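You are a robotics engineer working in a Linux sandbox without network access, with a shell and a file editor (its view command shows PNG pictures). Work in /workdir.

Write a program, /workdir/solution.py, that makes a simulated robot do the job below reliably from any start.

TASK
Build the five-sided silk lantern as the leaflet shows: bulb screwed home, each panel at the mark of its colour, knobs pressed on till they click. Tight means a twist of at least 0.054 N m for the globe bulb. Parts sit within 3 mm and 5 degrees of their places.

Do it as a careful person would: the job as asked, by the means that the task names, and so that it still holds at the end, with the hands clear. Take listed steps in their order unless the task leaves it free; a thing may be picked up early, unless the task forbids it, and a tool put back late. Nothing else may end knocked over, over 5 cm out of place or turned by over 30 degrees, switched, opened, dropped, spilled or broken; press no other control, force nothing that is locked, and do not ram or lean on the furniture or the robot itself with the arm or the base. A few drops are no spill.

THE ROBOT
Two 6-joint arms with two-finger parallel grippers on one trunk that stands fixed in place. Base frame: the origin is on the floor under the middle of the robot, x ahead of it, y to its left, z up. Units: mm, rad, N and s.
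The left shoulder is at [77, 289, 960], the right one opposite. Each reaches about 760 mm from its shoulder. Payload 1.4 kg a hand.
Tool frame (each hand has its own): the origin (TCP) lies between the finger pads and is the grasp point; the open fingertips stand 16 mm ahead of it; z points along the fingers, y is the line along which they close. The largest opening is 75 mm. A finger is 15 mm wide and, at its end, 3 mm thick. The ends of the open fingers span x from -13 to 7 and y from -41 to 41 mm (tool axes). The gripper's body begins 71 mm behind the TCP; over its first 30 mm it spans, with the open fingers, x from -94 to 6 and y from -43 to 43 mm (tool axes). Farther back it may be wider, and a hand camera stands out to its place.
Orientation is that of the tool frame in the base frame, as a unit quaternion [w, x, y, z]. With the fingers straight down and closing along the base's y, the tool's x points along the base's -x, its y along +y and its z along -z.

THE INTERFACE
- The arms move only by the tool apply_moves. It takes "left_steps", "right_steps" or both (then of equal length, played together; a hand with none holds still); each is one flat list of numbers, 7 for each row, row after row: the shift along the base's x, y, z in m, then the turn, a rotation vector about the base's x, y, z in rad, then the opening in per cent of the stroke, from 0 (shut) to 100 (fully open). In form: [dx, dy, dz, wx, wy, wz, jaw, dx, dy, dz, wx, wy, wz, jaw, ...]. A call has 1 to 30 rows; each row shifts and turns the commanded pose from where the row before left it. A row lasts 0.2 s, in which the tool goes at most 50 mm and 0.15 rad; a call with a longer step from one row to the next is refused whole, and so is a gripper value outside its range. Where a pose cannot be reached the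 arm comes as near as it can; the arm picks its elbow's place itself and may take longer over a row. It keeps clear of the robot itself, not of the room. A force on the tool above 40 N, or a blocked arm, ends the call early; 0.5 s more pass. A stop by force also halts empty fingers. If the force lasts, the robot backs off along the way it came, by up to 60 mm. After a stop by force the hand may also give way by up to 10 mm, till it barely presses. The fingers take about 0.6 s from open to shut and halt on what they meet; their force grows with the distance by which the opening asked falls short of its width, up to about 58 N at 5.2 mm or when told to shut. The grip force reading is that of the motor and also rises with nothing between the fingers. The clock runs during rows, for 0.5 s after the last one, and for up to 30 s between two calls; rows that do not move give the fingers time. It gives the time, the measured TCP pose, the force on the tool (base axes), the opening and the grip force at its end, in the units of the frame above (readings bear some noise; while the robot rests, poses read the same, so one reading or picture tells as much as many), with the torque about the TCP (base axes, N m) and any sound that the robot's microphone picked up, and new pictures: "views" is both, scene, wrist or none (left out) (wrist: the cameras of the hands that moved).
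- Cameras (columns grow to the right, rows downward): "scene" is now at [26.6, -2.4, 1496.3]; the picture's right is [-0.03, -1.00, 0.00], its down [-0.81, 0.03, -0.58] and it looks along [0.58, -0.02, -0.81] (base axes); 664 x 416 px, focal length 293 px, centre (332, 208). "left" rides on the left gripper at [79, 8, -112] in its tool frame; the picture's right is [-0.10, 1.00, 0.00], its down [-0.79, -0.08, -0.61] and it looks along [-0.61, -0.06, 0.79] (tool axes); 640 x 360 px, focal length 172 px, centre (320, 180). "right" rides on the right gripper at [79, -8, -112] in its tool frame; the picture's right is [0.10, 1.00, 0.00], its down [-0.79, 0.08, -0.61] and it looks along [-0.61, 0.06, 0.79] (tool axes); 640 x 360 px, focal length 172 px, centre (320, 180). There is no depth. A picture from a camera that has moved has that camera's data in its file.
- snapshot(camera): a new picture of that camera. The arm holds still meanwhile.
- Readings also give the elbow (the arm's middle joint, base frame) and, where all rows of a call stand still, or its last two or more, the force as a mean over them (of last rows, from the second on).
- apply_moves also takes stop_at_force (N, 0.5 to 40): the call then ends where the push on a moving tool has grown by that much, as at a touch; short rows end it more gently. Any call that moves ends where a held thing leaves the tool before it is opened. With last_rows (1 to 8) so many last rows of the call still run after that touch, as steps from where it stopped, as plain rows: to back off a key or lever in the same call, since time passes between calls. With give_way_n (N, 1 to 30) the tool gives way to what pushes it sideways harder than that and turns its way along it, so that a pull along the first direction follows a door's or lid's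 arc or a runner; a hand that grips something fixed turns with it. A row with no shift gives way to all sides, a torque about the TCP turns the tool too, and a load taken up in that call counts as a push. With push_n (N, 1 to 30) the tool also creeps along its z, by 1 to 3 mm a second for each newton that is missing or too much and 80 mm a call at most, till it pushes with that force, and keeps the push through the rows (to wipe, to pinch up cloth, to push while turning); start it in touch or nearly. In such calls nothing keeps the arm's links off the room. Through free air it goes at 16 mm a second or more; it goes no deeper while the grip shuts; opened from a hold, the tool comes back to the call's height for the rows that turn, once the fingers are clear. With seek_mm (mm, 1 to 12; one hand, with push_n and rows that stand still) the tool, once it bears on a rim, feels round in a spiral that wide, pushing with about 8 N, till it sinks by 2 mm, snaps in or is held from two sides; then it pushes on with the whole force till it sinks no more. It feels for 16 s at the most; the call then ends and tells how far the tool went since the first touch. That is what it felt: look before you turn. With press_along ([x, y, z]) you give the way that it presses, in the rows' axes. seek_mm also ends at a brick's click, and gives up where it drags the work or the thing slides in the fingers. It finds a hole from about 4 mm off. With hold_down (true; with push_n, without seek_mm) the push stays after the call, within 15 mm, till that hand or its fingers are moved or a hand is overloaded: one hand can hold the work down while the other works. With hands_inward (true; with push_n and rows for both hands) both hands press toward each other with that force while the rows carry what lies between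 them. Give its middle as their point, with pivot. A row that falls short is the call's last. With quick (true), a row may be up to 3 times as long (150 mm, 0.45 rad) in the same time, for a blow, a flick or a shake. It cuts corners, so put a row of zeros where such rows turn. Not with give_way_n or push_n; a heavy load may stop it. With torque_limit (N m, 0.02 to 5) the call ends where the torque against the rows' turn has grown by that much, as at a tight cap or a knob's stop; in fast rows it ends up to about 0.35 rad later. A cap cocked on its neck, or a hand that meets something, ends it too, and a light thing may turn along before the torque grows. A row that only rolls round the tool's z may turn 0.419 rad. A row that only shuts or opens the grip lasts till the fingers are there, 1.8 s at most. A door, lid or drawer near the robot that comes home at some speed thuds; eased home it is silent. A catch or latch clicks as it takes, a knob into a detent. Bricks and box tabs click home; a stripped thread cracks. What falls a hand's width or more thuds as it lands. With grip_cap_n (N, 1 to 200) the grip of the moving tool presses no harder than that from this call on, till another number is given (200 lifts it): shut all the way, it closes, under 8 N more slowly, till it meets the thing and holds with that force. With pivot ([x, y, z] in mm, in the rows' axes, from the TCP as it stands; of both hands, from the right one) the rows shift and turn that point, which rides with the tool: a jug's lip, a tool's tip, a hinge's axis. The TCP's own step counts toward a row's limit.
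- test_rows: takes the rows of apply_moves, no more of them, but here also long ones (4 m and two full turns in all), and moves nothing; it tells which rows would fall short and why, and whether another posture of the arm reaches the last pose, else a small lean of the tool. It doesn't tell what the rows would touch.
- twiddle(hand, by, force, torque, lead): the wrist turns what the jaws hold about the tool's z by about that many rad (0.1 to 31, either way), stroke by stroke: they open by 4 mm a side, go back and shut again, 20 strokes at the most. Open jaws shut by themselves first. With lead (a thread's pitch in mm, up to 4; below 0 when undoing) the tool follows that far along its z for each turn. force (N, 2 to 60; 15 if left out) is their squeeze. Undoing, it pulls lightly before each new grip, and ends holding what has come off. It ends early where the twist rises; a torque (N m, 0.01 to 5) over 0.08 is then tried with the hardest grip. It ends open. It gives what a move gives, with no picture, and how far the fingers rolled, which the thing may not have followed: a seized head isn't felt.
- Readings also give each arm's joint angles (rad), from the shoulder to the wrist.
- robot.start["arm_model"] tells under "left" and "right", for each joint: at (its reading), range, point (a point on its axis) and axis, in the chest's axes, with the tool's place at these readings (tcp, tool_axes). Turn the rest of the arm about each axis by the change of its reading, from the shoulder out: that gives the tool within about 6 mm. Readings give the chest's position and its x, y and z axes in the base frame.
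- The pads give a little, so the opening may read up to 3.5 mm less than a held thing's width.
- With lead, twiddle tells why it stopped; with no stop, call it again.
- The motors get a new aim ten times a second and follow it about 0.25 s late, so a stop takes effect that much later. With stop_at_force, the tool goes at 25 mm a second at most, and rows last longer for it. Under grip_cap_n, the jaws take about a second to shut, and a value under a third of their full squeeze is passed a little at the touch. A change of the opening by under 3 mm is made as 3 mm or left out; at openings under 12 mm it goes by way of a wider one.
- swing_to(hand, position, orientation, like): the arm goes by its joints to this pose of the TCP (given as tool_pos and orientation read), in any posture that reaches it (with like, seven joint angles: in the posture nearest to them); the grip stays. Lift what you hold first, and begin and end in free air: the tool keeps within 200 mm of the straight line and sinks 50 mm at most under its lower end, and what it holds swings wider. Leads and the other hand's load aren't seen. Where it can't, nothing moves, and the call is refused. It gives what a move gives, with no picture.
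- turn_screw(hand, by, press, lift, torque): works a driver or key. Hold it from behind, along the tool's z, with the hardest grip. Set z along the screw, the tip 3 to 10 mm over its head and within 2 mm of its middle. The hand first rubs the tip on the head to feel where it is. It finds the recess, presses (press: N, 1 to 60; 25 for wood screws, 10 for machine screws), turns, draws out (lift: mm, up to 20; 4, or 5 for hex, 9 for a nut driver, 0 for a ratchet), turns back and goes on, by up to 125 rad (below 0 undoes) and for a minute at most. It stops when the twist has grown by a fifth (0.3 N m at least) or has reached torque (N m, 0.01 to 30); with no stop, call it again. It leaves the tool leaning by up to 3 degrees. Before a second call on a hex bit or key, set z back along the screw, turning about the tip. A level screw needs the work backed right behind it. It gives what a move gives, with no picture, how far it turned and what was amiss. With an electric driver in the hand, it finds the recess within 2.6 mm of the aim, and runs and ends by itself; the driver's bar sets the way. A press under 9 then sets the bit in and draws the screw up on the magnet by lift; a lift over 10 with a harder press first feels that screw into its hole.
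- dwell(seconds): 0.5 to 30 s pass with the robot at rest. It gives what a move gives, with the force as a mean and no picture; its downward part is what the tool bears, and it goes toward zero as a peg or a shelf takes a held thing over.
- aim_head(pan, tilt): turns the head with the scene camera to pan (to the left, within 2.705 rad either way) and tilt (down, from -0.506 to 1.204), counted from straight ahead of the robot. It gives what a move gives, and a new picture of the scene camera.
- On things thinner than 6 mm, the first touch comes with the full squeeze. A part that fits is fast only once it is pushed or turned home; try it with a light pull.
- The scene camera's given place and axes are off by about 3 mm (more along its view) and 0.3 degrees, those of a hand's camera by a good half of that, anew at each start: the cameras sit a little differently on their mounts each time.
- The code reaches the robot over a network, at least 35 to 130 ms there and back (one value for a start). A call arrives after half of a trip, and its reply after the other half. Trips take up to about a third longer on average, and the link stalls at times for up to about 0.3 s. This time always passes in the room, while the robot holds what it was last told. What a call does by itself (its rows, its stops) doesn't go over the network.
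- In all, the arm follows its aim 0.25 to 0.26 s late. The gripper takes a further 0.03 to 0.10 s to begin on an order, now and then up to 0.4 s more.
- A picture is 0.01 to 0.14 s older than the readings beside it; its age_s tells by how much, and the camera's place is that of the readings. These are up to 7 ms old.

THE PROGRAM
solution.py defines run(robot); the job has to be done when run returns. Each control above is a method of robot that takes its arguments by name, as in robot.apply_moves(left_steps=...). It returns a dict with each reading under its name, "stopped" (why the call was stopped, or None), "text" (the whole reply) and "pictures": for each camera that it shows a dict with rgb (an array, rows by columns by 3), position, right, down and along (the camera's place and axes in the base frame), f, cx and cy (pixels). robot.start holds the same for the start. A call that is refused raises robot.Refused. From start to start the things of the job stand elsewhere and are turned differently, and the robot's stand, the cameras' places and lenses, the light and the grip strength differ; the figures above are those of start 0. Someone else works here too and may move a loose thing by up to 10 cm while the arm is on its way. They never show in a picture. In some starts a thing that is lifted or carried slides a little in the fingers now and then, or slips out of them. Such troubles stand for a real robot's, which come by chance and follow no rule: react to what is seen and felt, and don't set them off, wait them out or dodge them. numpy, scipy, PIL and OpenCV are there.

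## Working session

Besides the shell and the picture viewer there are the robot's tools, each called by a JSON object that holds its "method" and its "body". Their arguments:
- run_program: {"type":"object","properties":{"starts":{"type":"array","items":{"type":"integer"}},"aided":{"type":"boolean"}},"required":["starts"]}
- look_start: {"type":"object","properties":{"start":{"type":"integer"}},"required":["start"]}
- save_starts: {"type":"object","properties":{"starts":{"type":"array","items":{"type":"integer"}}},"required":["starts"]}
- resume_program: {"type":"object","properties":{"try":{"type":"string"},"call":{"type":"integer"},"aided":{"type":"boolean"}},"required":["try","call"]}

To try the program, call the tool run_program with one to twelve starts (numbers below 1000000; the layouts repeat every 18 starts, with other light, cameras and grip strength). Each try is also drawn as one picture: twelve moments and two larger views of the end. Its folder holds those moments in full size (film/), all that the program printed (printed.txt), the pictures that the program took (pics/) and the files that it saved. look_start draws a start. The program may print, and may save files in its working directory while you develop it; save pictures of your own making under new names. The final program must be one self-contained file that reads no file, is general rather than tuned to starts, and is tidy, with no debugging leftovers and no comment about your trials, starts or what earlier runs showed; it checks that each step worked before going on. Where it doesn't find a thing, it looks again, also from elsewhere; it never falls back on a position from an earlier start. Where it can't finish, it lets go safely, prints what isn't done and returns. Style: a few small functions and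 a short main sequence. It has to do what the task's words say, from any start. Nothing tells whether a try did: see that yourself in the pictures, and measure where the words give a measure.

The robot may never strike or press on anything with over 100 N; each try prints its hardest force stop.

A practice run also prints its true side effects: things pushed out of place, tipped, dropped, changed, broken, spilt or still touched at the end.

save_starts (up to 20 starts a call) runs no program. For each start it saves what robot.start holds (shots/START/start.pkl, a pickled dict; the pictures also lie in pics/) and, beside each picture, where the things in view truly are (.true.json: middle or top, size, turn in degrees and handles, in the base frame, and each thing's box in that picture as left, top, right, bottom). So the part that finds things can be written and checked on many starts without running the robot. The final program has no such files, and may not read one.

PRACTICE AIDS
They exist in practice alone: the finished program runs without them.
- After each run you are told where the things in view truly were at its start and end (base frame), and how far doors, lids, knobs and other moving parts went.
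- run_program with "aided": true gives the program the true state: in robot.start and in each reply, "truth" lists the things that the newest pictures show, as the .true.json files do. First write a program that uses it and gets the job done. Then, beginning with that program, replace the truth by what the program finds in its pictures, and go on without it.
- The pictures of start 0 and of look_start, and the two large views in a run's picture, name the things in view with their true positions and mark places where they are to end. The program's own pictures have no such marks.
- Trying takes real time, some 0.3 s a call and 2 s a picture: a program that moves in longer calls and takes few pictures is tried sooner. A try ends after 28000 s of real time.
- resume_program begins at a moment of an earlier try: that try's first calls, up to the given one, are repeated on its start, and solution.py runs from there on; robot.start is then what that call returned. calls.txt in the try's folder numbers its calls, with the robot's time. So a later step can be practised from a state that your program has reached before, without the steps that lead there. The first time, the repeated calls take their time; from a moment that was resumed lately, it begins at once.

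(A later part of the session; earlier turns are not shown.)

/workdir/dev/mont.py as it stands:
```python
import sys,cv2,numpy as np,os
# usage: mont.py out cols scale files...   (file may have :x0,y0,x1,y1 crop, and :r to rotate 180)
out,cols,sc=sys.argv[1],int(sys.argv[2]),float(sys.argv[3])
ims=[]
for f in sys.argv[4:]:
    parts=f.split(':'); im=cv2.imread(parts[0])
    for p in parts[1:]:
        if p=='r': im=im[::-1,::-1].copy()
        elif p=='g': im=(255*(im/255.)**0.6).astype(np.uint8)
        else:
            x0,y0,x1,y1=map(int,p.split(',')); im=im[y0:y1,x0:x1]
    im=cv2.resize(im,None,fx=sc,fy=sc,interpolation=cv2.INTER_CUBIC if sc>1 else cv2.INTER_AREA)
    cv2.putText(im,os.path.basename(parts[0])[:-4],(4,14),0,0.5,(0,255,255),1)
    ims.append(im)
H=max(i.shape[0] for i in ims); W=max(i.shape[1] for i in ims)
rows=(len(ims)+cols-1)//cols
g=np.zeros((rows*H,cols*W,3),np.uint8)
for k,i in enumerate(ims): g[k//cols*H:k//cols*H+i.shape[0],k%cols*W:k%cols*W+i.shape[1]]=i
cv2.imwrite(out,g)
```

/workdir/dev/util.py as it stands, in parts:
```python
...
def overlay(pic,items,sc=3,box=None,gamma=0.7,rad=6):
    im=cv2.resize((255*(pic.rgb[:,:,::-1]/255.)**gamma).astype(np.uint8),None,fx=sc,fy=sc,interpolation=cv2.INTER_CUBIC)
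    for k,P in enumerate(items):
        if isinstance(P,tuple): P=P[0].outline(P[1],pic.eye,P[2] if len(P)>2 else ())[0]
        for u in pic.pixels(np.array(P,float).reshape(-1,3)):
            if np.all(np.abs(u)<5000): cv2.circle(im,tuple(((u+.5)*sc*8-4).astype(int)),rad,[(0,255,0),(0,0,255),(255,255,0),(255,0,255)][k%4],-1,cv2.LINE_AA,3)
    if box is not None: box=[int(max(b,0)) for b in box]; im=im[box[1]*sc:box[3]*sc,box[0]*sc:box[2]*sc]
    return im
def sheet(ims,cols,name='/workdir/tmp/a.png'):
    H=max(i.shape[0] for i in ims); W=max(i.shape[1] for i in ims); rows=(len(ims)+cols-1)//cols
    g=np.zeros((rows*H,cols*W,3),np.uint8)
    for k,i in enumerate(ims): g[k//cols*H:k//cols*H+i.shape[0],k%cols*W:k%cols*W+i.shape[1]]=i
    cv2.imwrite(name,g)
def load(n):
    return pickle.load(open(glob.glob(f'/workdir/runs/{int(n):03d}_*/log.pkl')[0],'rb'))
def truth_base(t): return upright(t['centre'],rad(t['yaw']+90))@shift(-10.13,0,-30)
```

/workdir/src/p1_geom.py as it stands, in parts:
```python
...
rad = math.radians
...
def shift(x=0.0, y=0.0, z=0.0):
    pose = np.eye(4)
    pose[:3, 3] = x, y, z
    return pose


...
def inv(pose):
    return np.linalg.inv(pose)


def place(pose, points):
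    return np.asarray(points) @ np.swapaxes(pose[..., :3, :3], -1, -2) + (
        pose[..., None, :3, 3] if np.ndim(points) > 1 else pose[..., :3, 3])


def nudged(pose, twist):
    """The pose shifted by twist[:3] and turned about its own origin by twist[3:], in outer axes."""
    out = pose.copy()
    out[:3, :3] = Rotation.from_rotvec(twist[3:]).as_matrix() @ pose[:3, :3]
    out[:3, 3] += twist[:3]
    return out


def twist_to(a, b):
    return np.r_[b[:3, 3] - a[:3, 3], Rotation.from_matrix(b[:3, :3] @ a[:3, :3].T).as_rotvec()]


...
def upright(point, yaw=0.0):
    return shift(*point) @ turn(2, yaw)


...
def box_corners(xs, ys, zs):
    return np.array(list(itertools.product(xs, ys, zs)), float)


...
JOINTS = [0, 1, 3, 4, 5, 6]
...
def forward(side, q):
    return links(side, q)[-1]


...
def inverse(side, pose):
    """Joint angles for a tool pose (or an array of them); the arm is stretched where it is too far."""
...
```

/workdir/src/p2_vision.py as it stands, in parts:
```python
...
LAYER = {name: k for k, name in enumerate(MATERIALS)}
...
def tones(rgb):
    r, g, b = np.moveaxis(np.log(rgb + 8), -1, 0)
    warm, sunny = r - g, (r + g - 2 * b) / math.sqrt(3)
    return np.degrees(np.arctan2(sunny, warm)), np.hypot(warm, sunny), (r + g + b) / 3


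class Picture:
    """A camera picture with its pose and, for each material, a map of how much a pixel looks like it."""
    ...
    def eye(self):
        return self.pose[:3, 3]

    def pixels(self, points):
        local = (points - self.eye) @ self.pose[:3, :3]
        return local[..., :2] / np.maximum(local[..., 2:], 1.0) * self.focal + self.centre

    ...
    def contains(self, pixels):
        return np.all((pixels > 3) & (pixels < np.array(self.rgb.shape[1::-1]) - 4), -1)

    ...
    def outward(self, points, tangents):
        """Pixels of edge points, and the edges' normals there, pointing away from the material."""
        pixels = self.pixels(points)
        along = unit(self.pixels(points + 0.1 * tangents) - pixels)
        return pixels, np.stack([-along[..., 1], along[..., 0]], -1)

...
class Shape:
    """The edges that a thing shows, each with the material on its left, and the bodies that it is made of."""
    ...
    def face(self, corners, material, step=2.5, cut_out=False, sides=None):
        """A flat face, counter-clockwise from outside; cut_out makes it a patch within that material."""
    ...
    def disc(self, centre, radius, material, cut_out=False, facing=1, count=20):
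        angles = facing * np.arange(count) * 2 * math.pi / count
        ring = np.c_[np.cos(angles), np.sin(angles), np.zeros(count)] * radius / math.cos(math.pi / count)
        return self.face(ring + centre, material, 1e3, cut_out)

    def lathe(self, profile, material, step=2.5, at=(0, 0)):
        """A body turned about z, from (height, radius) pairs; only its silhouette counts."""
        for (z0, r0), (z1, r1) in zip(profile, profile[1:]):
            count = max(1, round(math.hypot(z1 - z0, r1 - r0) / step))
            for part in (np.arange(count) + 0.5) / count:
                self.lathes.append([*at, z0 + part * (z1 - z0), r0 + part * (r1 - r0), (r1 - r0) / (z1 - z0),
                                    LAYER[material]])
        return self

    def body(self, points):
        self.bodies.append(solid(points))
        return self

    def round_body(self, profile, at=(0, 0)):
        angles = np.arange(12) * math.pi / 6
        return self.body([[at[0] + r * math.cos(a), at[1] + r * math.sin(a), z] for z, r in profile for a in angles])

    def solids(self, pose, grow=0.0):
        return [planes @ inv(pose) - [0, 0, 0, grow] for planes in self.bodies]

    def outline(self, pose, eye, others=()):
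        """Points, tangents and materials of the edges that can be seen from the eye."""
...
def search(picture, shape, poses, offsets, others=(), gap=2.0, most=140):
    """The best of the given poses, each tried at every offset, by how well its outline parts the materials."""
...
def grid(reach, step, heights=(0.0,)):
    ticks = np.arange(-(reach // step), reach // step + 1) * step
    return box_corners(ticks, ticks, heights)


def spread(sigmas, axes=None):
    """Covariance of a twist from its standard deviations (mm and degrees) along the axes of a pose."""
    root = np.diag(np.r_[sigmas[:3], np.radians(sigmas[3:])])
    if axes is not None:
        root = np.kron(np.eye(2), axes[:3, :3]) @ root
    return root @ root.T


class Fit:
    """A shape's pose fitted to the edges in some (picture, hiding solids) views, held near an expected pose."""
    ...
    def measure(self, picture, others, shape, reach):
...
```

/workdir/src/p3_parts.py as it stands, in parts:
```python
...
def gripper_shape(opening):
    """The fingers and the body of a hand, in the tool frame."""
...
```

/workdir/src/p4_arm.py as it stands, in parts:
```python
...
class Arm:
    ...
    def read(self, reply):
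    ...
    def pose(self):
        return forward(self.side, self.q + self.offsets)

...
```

View /workdir/tmp/a.png

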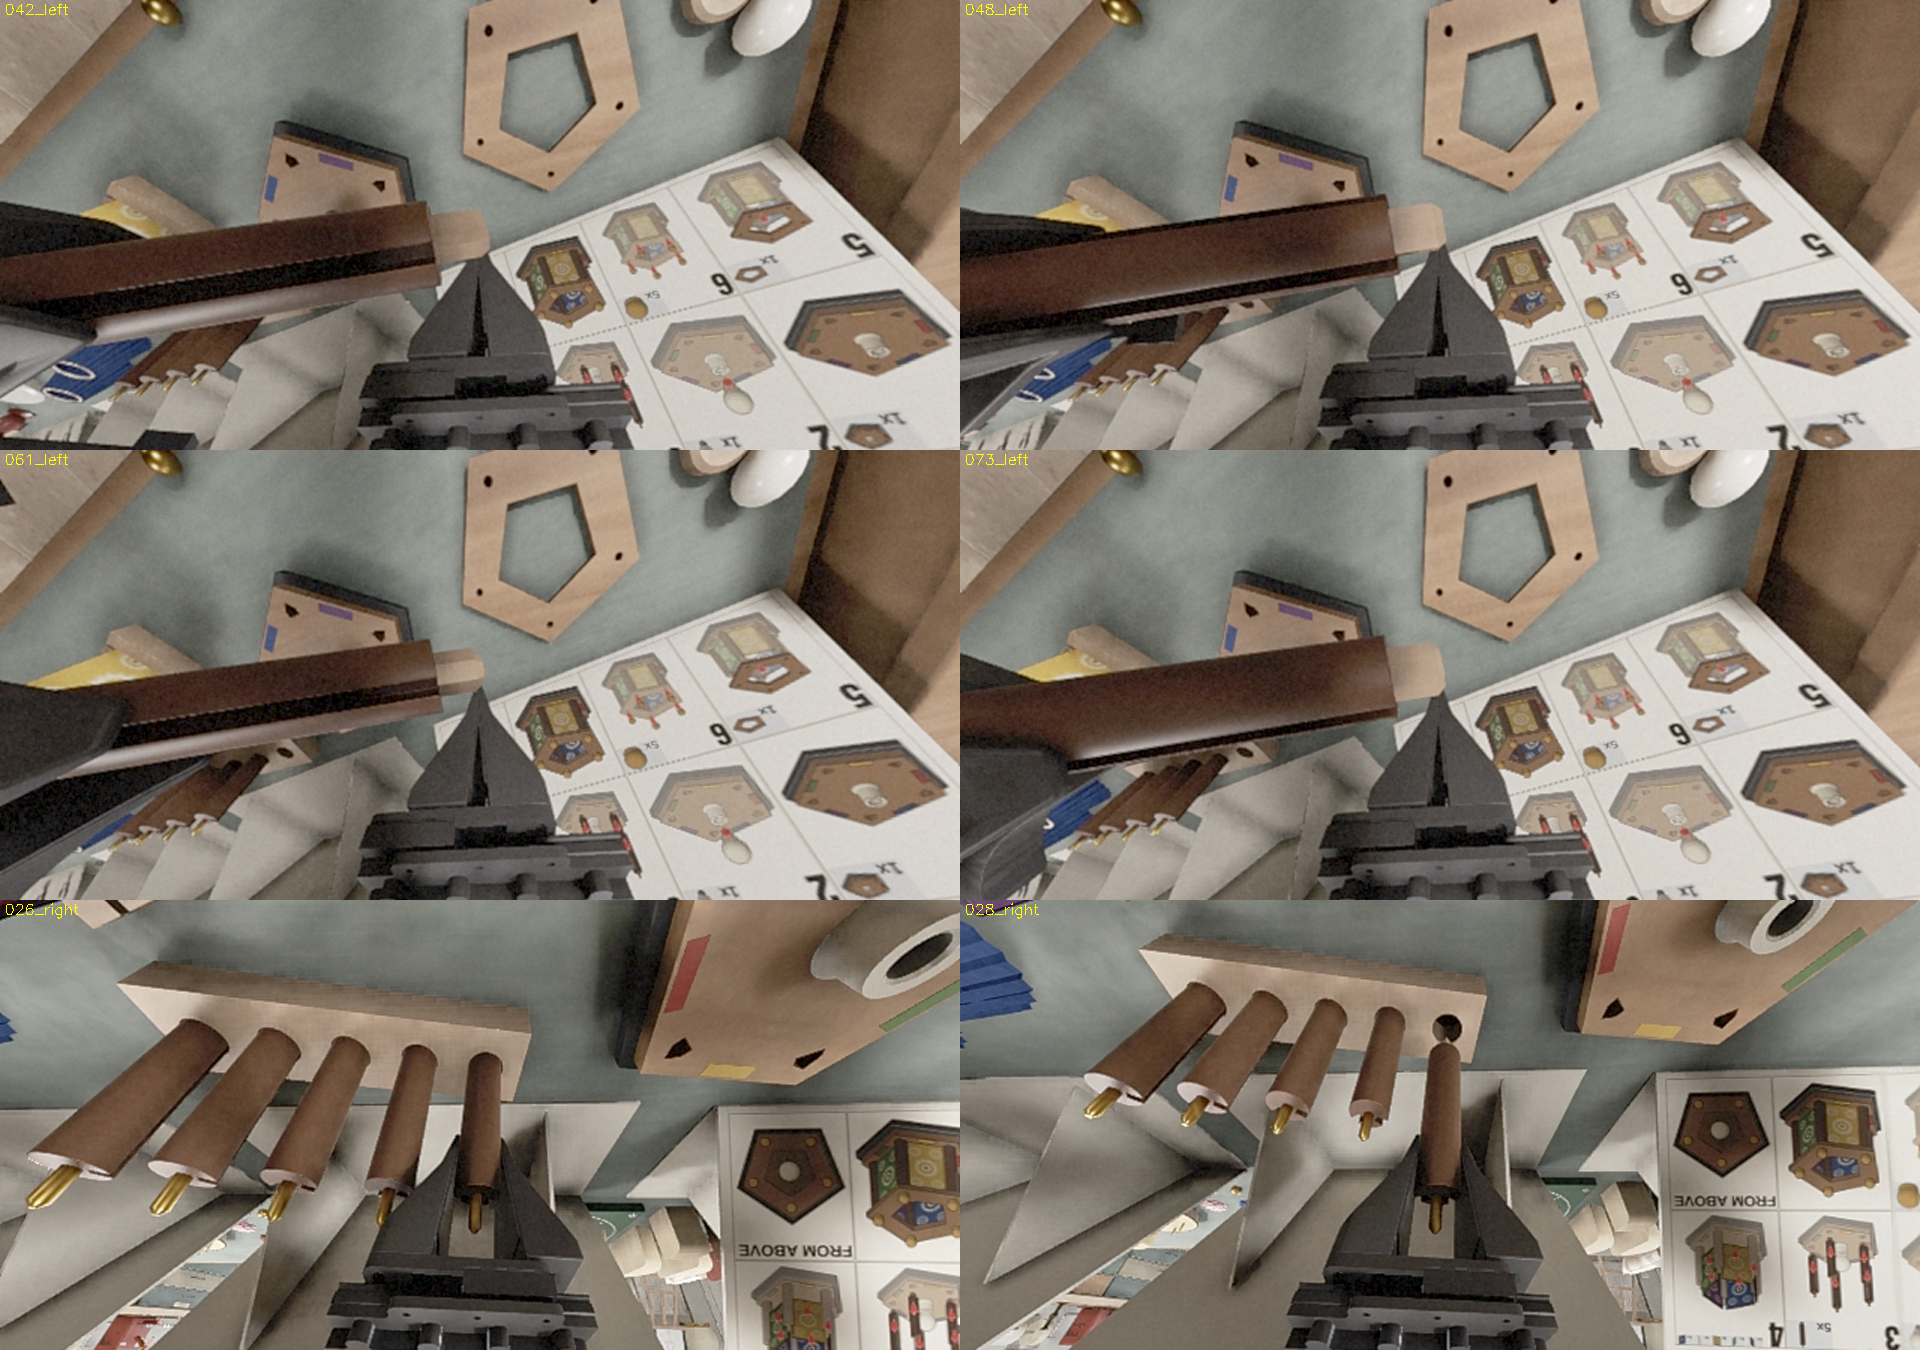

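```bash
cd /workdir/dev; cat >> util.py <<'E'
def shots(n):
    out=[]
    for r in load(n):
        if 'cam' in r:
            p=Picture(r['pictures'][r['arm']]); p.pose=r['cam']; p.r=r; p.tool=r['tool']; p.occ=gripper_shape(r[r['arm']+'_opening']).solids(r['tool'],1.0); out.append(p)
    return out
def fitparams(fn,par,views,free,reaches=(3,2,1.5,1.5,1.2,1.2),sig=(3,3,3,2,2,2),verbose=True):
    """views: list of [pic, pose, others]; poses are refitted (weak prior); par dict; free names"""
    n=len(free); exp=[v[1].copy() for v in views]
    for reach in reaches:
        H=np.eye(n)*1e-2; g=np.zeros(n); keepers=[]; tot=0; ok=0; ss=0
        S=fn(**par); Sd=[fn(**{**par,k:par[k]+1e-3}) for k in free]
        for v,e in zip(views,exp):
            pic,P,oth=v; pts,tan,lay=S.outline(P,pic.eye,oth); px,nr=pic.outward(pts,tan); keep=pic.contains(px)
            D=[]
            for s in Sd:
                p2=s.outline(P,pic.eye,oth)[0]
                if len(p2)!=len(pts):
                    from scipy.spatial import cKDTree; p2=p2[cKDTree(p2).query(pts)[1]]
                D.append((((pic.pixels(p2)-px)*nr).sum(1)/1e-3).clip(-20,20))
            D=np.array(D).T[keep]
            f=Fit.__new__(Fit); f.pose=P; A,gap,ql=f.measure(pic,oth,S,reach)
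            w=(ql>0.08)/(1+(gap/(0.4*reach))**2)**2/0.25
            pr=np.linalg.inv(spread(sig)); Hpp=A.T*w@A+pr; bp=A.T@(w*gap)+pr@twist_to(P,e); Hpd=A.T*w@D
            Hi=np.linalg.inv(Hpp); H+=D.T*w@D-Hpd.T@Hi@Hpd; g+=D.T@(w*gap)-Hpd.T@Hi@bp; keepers.append((Hi,bp,Hpd))
            good=(ql>0.08)&(np.abs(gap)<0.6); tot+=len(gap); ok+=good.sum(); ss+=(gap[good]**2).sum()
        d=np.linalg.solve(H,g)
        for k,x in zip(free,d): par[k]+=x
        for v,(Hi,bp,Hpd) in zip(views,keepers): v[1]=nudged(v[1],Hi@(bp-Hpd@d))
    if verbose: print({k:(round(float(par[k]),2),round(float(s),2)) for k,s in zip(free,np.sqrt(np.diag(np.linalg.inv(H))))},ok,tot,round((ss/max(ok,1))**.5,2))
    return par
def probe(pic,pts):
    px=pic.pixels(np.array(pts,float)).round().astype(int); return np.array(tones(cv2.blur(pic.rgb,(3,3))[px[:,1],px[:,0]])).T
E
cat > a13.py <<'E'
from util import *
S=shots(8); T=load(8)[0]['truth']; B=truth_base(T[0])
ims=[overlay(S[i],[],6,b) for i,b in ((7,(260,120,340,200)),(8,(260,120,340,200)),(9,(260,110,340,190)),(10,(260,110,340,190)))]
ims+=[overlay(S[4],[],6,b) for b in((15,150,95,230),(160,150,240,230),(240,150,320,230))]+[overlay(S[6],[],6,(285,60,365,140))]
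sheet(ims,4)
E
python a13.py
```

```text
Traceback (most recent call last):
  File "/workdir/dev/a13.py", line 2, in <module>
    S=shots(8); T=load(8)[0]['truth']; B=truth_base(T[0])
  File "/workdir/dev/util.py", line 25, in shots
    p=Picture(r['pictures'][r['arm']]); p.pose=r['cam']; p.r=r; p.tool=r['tool']; p.occ=gripper_shape(r[r['arm']+'_opening']).solids(r['tool'],1.0); out.append(p)
                                                                                                      ~^^^^^^^^^^^^^^^^^^^^^
KeyError: 'left_opening'
```

View /workdir/tmp/a.png

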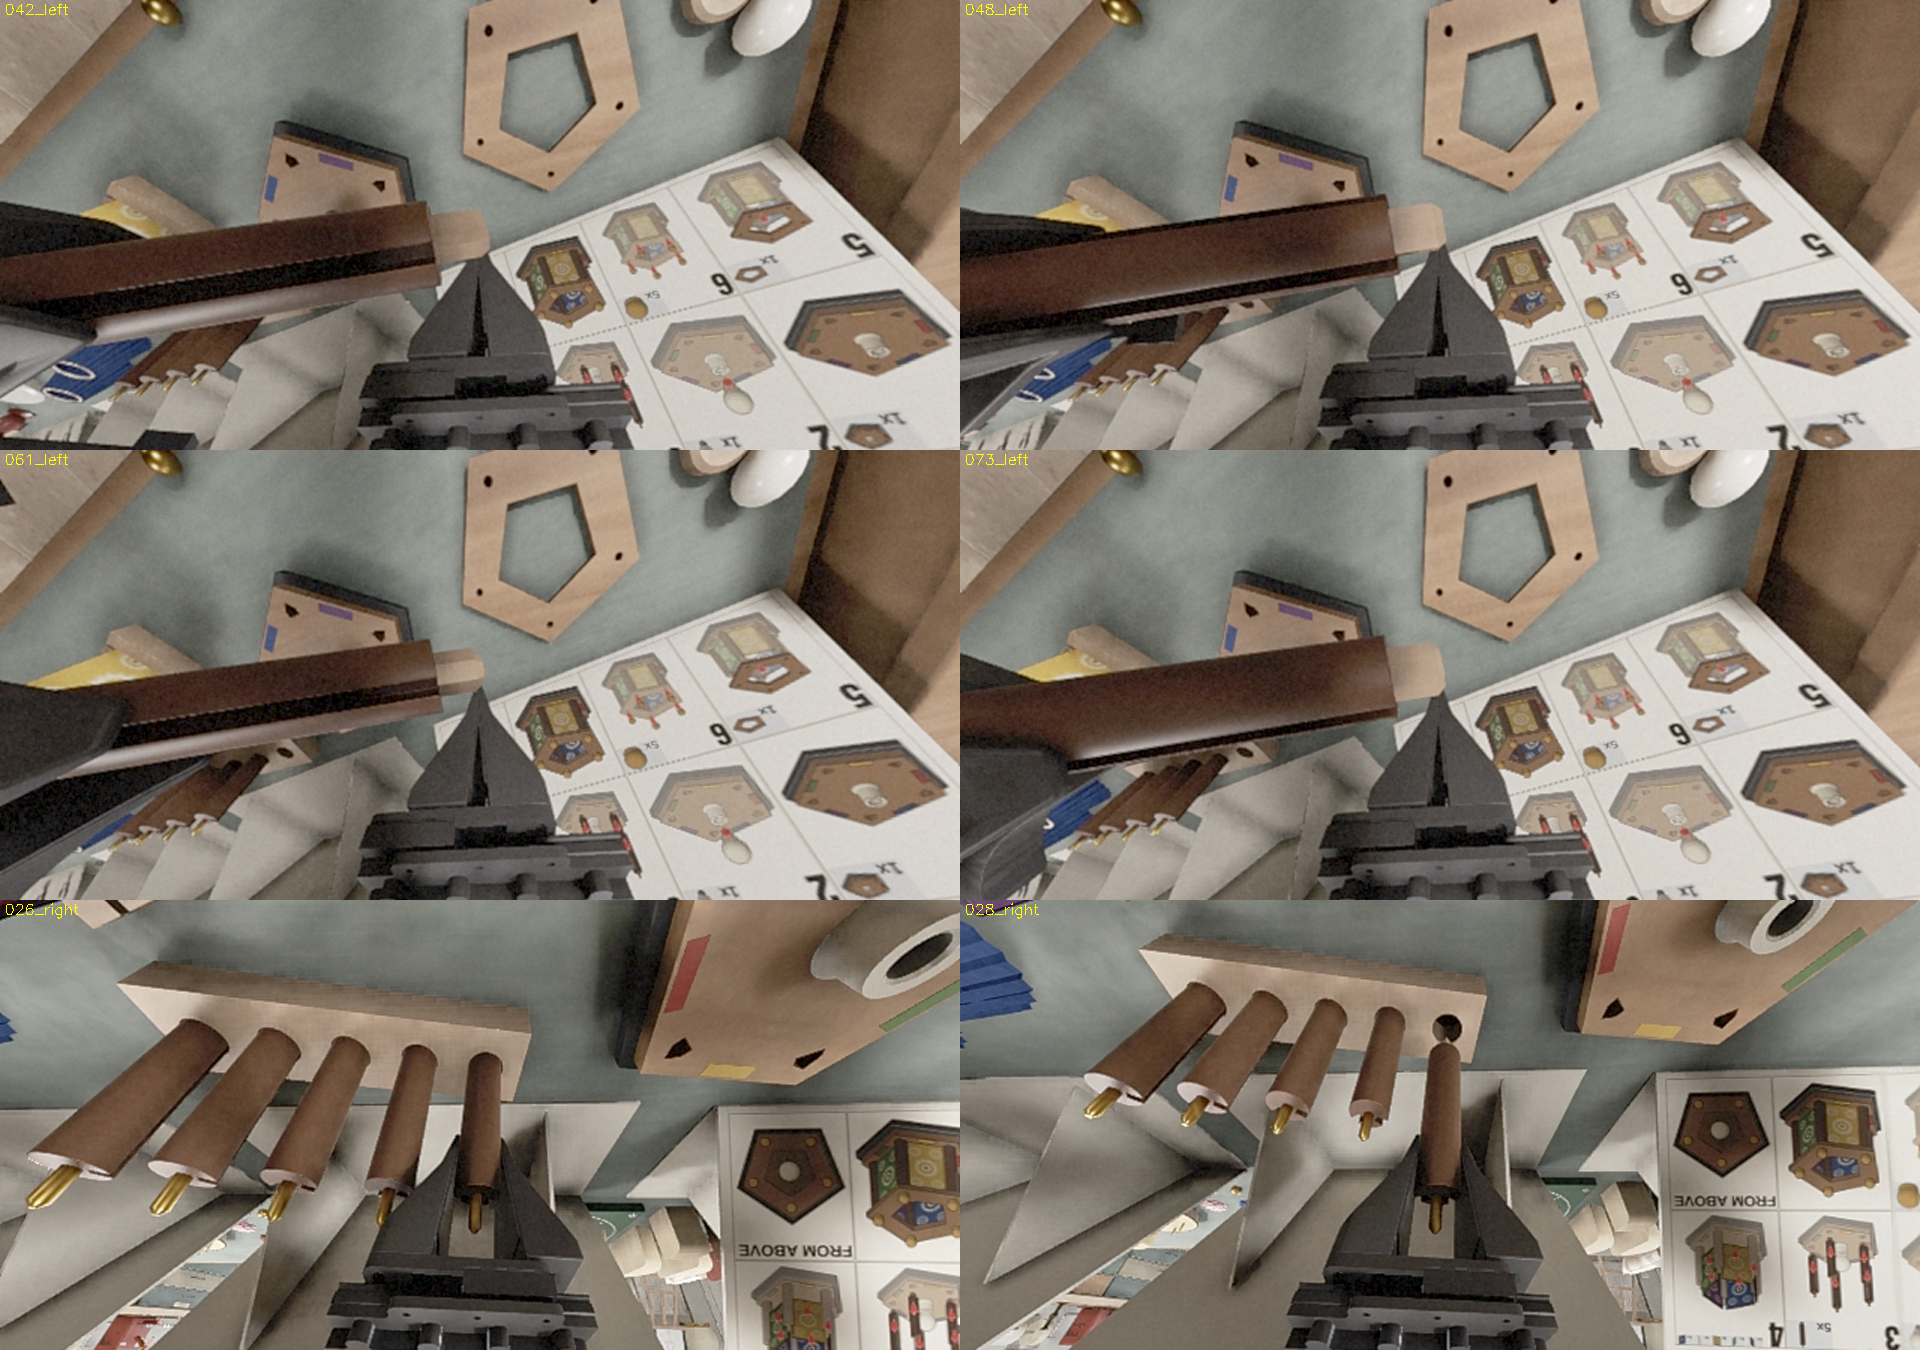

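```bash
cd /workdir/dev; python - <<'E'
import re
s=open('util.py').read()
s=s.replace("""    for r in load(n):
        if 'cam' in r:""","""    last={}
    for r in load(n):
        last.update({k:v for k,v in r.items() if k.endswith('opening')})
        if 'cam' in r:""").replace("r[r['arm']+'_opening']","last[r['arm']+'_opening']")
s+="\nif os.path.exists('/workdir/tmp/a.png'): os.remove('/workdir/tmp/a.png')\n"
open('util.py','w').write(s)
E
sed -i 's/^import sys,cv2,numpy as np,os/import sys,cv2,numpy as np,os\nif os.path.exists(sys.argv[1]): os.remove(sys.argv[1])/' mont.py
python - <<'E'
from util import *
L=load(8); prev=None
for r in L:
    if r['call']=='snapshot':
        print({k:v for k,v in r.items() if k in('time','text')} if prev is None else '',{k:v for k,v in r['pictures'][r['arm']].items() if k!='rgb'} if prev is None else '')
        prev=1; s=1 if r['arm']=='left' else -1
        M=inv(forward(s,np.array(L[0][r['arm']+'_joint angles'])[JOINTS]))@Picture(L[0]['pictures'][r['arm']]).pose
        q=inverse(s,Picture(r['pictures'][r['arm']]).pose@inv(M)); print(r['arm'],1000*(q-np.array(last[r['arm']+'_joint angles'])[JOINTS]))
    else: last=r
E
python a13.py
```

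```text
{'text': 'taken'} {'position': array([337.9,  49. , 959.3]), 'right': array([0.91, 0.41, 0.04]), 'down': array([ 0.19, -0.5 ,  0.85]), 'along': array([ 0.37, -0.76, -0.53]), 'f': 171.9, 'cx': 320.0, 'cy': 180.0, 'age_s': 0.04}
left [ 2.77  1.74 -2.61  2.65  3.73  3.76]
 
right [ 0.9   0.97 -0.75 -1.13  2.04  4.67]
 
right [ 0.8  -0.25  0.44 -1.58  2.22  6.85]
 
right [ 1.19 -0.41  3.02  1.06  0.09 -0.63]
 
right [ 1.29 -1.05  0.41 -0.36  0.76  1.85]
 
right [ 1.41  0.03  0.93 -0.65  1.46  2.06]
 
right [ 0.93 -0.84  2.35  0.28  1.19  1.65]
 
left [-0.01  1.76 -2.53  2.13  0.28 -0.48]
 
left [-0.16  1.99 -3.62  2.02  0.44 -0.18]
 
left [ 1.58  2.32 -3.08  1.93  0.65  0.28]
 
left [ 1.37  2.85 -2.99  0.5   1.26  0.95]
```

View /workdir/tmp/a.png

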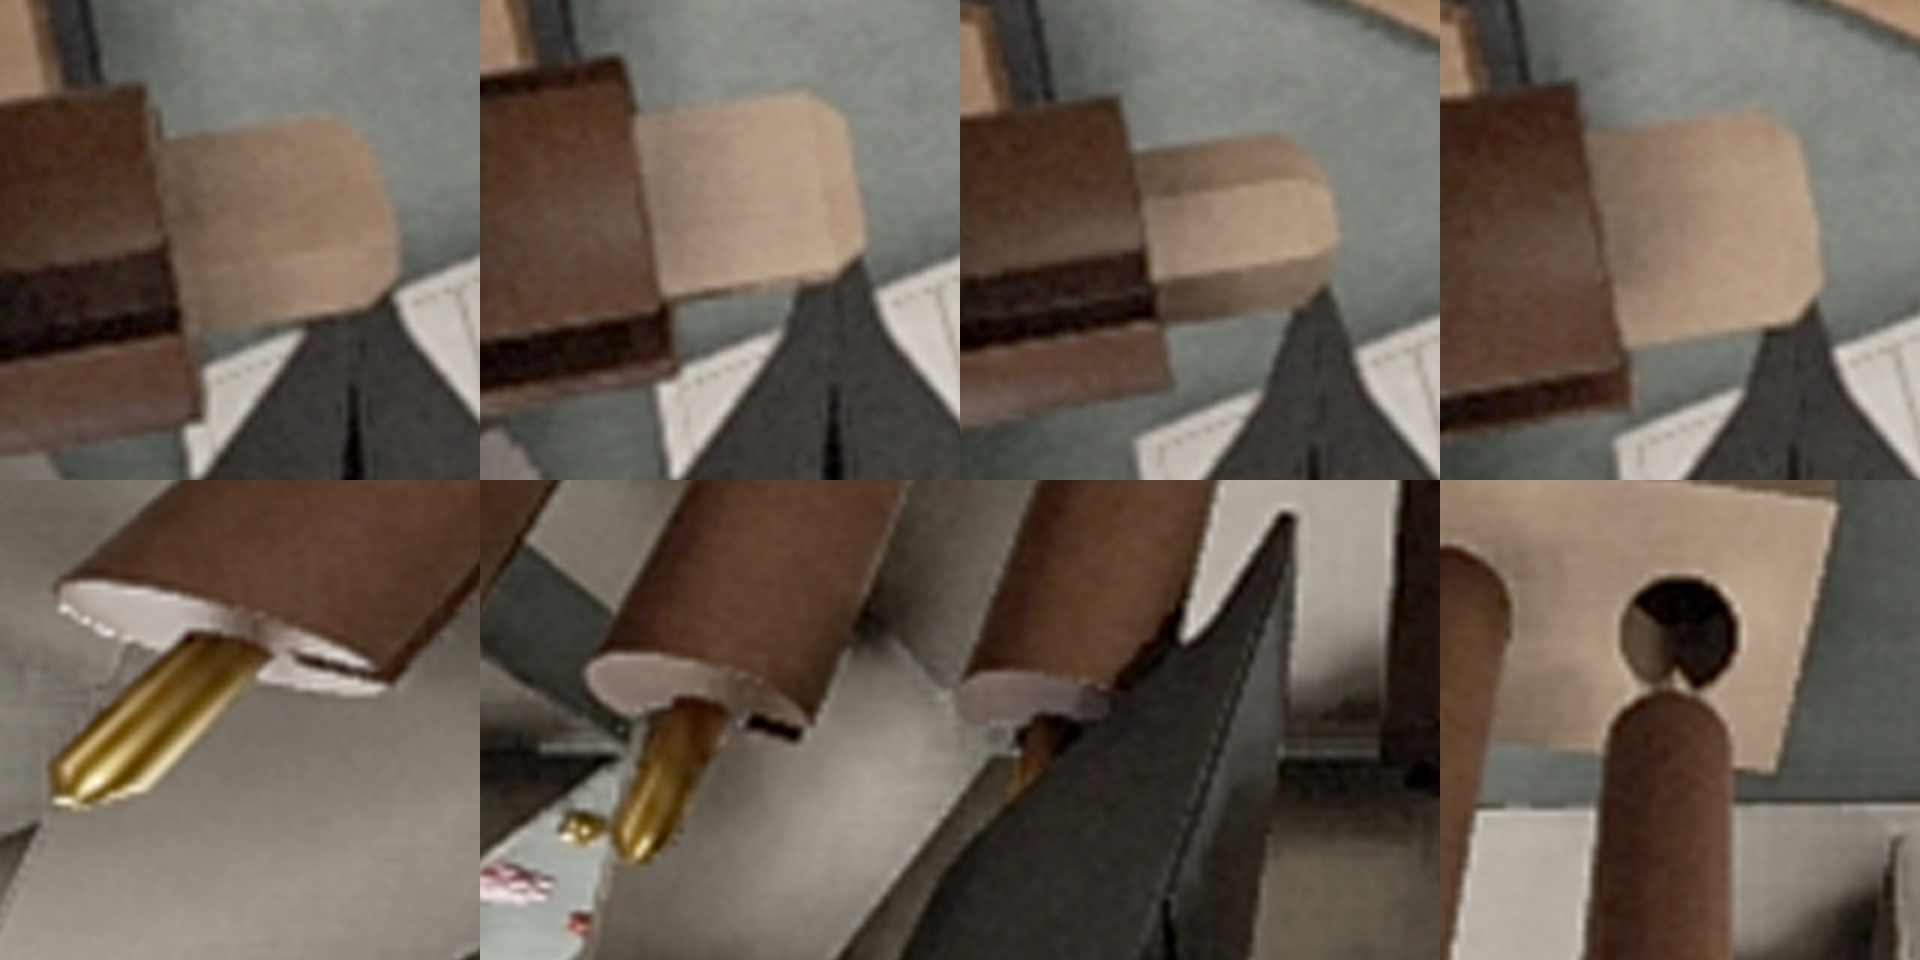

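```bash
cd /workdir/dev; python - <<'E'
s=open('../src/p2_vision.py').read()
s=s.replace('''    def lathe(self, profile''','''    def rim(self, z, radius, material, top=False, at=(0, 0), count=24):
        """The lower or upper end of a cylinder's wall."""
        for angle in np.arange(count) * 2 * math.pi / count:
            c, s = math.cos(angle), math.sin(angle)
            tangent = (s, -c, 0) if top else (-s, c, 0)
            self.edges.append([at[0] + radius * c, at[1] + radius * s, z, *tangent, c, s, 0, LAYER[material]])
        return self

    def lathe(self, profile''')
open('../src/p2_vision.py','w').write(s)
E
cat > a14.py <<'E'
from util import *
S=shots(8); T=load(8)[0]['truth']; B=truth_base(T[0])
def post(r=11.5,H=112,pr=3,pl=17.5,tip=3,tr=1.2,**k):
    s=Shape().lathe([(1,r),(H-1,r)],'walnut',4).rim(0,r,'walnut').lathe([(H+2,pr),(H+pl-tip,pr),(H+pl,tr)],'brass',1.5).rim(H+pl,tr,'brass',True,count=6)
    s.disc([0,0,H],r,'walnut',count=24).disc([0,0,H+pl],tr,'brass',count=8)
    return s.round_body([(0,r),(H,r)]).round_body([(H,pr),(H+pl-tip,pr),(H+pl,tr)])
def add(a,b,P):
    for e in b.edges: a.edges.append([*place(P,np.array(e[:3])),*P[:3,:3]@e[3:6],*P[:3,:3]@e[6:9],e[9]])
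    for l in b.lathes: a.lathes.append([*place(P,np.array(l[:3])),*l[3:]])
    a.bodies+=b.solids(P)
def rack(x0=-22,x1=22,hl=115,z=18,sp=45,n=5,**k):
    s=Shape().face([[x0,-hl,z],[x1,-hl,z],[x1,hl,z],[x0,hl,z]],'wood',5,sides=(0,2,3)).body(box_corners((x0,x1),(-hl,hl),(0,z)))
    s.face([[x1,-hl,0],[x1,hl,0],[x1,hl,z],[x1,-hl,z]],'wood',5,sides=(0,))
    for i in range(5-n,5): add(s,post(**k),shift(0,(i-2)*sp,z))
    return s
P=upright((442.4,-368.8,740),rad(172))
views=[[S[i],P.copy(),S[i].occ] for i in (3,4)]
S3=[]
for j,f in enumerate(('021_right','023_right','016_right')):
    d=json.load(open(f'../runs/003_start1/pics/{f}.json')); d['rgb']=cv2.imread(f'../runs/003_start1/pics/{f}.png')[:,:,::-1]; p=Picture(d)
    M=inv(S[3].tool)@S[3].pose; q=inverse(-1,p.pose@inv(M)); t=forward(-1,q+np.radians([1.29,-2.58,2.64,-2.48,.61,-2.02])); p.pose=t@M; p.occ=gripper_shape(75).solids(t,1); views.append([p,P.copy(),p.occ])
par=dict(r=11.5,H=112,pr=3,pl=17.5,tip=3,tr=1.2,x0=-22,x1=22,hl=115,z=18,sp=45)
for v in views:
    sc,Q=search(v[0],rack(**par),[P],grid(10,1.5,(-3,0,3)),v[2]); v[1]=Fit([(v[0],v[2])],rack(**par),P,spread([5,5,3,1,1,1]),Q).pose
par=fitparams(rack,par,views,['r','H','pr','pl','x0','x1','hl','z'],reaches=(5,4,3,2,1.5,1.5,1.2))
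for v in views: print(twist_to(P,v[1])*[1,1,1,57.3,57.3,57.3])
sheet([overlay(v[0],[(rack(**par),v[1],v[2])],3,(20,30,360,240)) for v in views[:4]],2)
v=views[0]; print(probe(v[0],place(v[1],[[11,y,z] for y in(-90,-45,0,45) for z in (30,80,120)]+[[3,y,138] for y in (-90,0,90)]+[[0,22,18],[15,22,18],[22,22,9]])))
E
python a14.py
```

```text
{'r': (11.3, 0.02), 'H': (111.19, 0.3), 'pr': (2.87, 0.02), 'pl': (18.31, 0.11), 'x0': (-21.52, 0.28), 'x1': (28.07, 0.21), 'hl': (118.35, 0.2), 'z': (13.31, 0.64)} 2073 3244 0.25
[ 0.55  4.77  5.56 -0.05  0.38 -0.7 ]
[ 0.18  4.    4.56 -0.06  0.63 -0.84]
[-0.62  5.25  7.96 -0.73  0.96 -0.14]
[ 1.71  5.81  7.34 -0.71  0.69 -0.41]
[-2.94 -5.14  6.28 -0.07  0.41 -0.99]
[[51.47  0.64  2.79]
 [53.42  0.85  3.34]
 [58.02  0.9   3.47]
 [52.81  0.97  3.08]
 [60.24  0.91  3.58]
 [60.39  0.93  3.63]
 [51.9   0.97  3.2 ]
 [59.26  0.88  3.6 ]
 [57.42  0.94  3.64]
 [53.42  1.11  3.05]
 [58.53  0.85  3.65]
 [57.44  0.92  3.63]
 [71.58  1.35  3.86]
 [71.72  1.17  3.87]
 [69.29  0.41  4.56]
 [60.51  0.41  4.65]
 [61.41  0.47  4.62]
 [61.08  0.52  4.28]]
```

View /workdir/tmp/a.png

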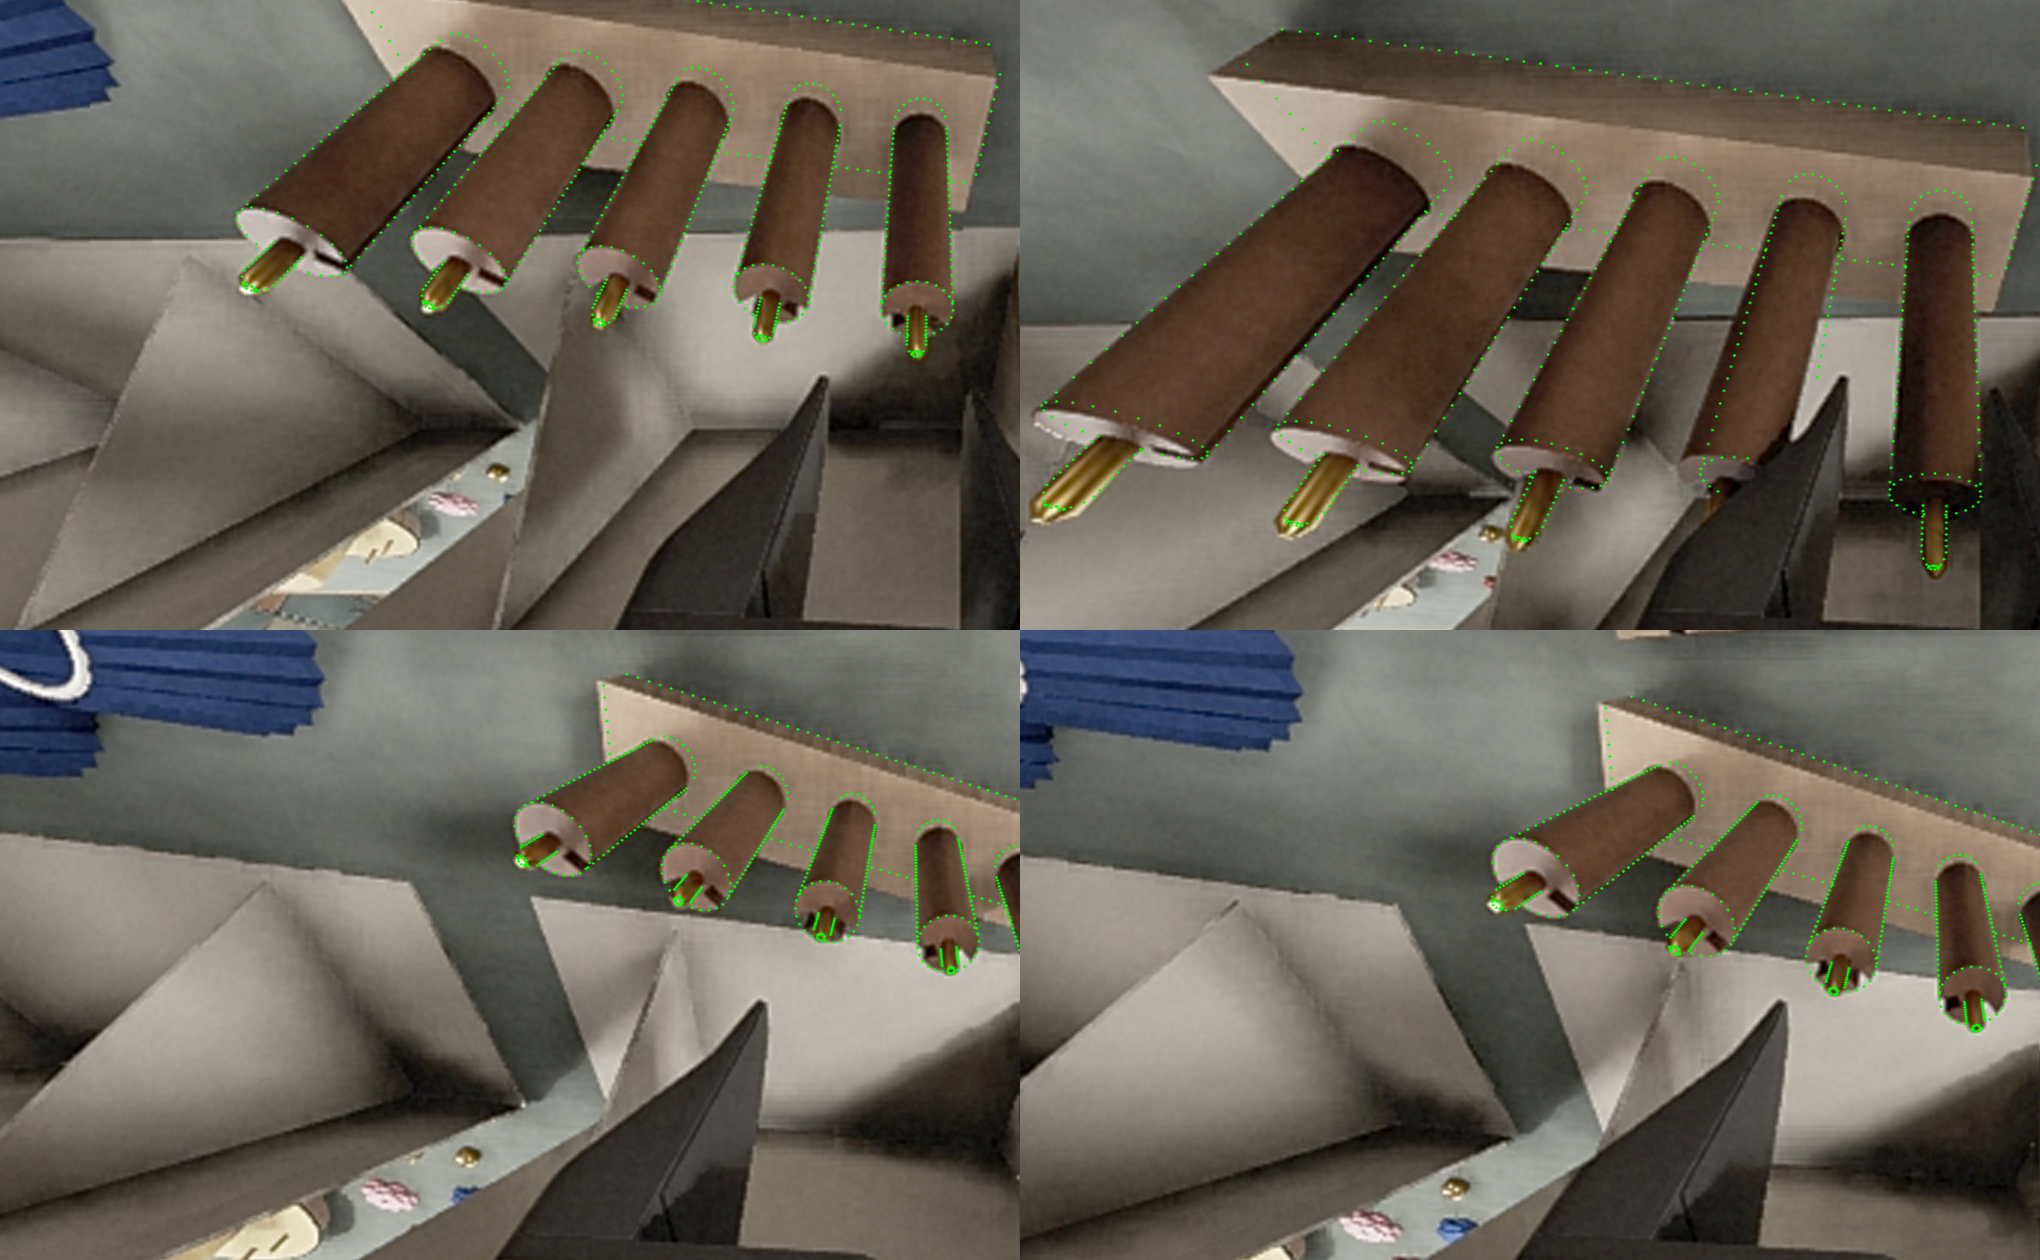

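```bash
cd /workdir/dev; python - <<'E'
s=open('a14.py').read()
s=s.replace("H=112,pr=3,pl=17.5,tip=3,tr=1.2,x0=-22,x1=22,hl=115,z=18,sp=45)","H=100,pr=3,pl=18,tip=3,tr=1.2,x0=-24,x1=24,hl=115,z=29,sp=45)").replace("for i in (3,4)]","for i in (3,)]")
s=s[:s.index("sheet(")]+'''
ims=[overlay(v[0],[(rack(**par),v[1],v[2])],3,(40,30,360,240)) for v in views[:2]]
p=S[7]; p.pose=inv(p.tool)@p.pose
G=[[6,y,z] for z in range(-70,21,10) for y in range(-30,31,5)]
ims.append(overlay(p,[G],6,(240,160,400,265)))
p=S[4]; p.pose=inv(p.tool)@p.pose
ims.append(overlay(p,[[[6,y,z] for z in range(-70,21,10) for y in range(-50,51,5)]],5,(220,140,412,266)))
sheet(ims,2)
'''
open('a14.py','w').write(s)
E
python a14.py
```

```text
{'r': (11.29, 0.02), 'H': (99.13, 0.23), 'pr': (2.87, 0.03), 'pl': (18.75, 0.15), 'x0': (-28.27, 0.13), 'x1': (26.9, 0.24), 'hl': (115.31, 0.15), 'z': (29.88, 0.77)} 1890 2499 0.24
[ 0.65  4.65  1.02 -0.1   0.32 -0.72]
[-1.06  5.33  3.38 -0.64  1.15 -0.12]
[ 1.38  5.83  2.54 -0.67  0.83 -0.39]
[-2.26 -6.74  3.14 -0.95  0.   -1.05]
```

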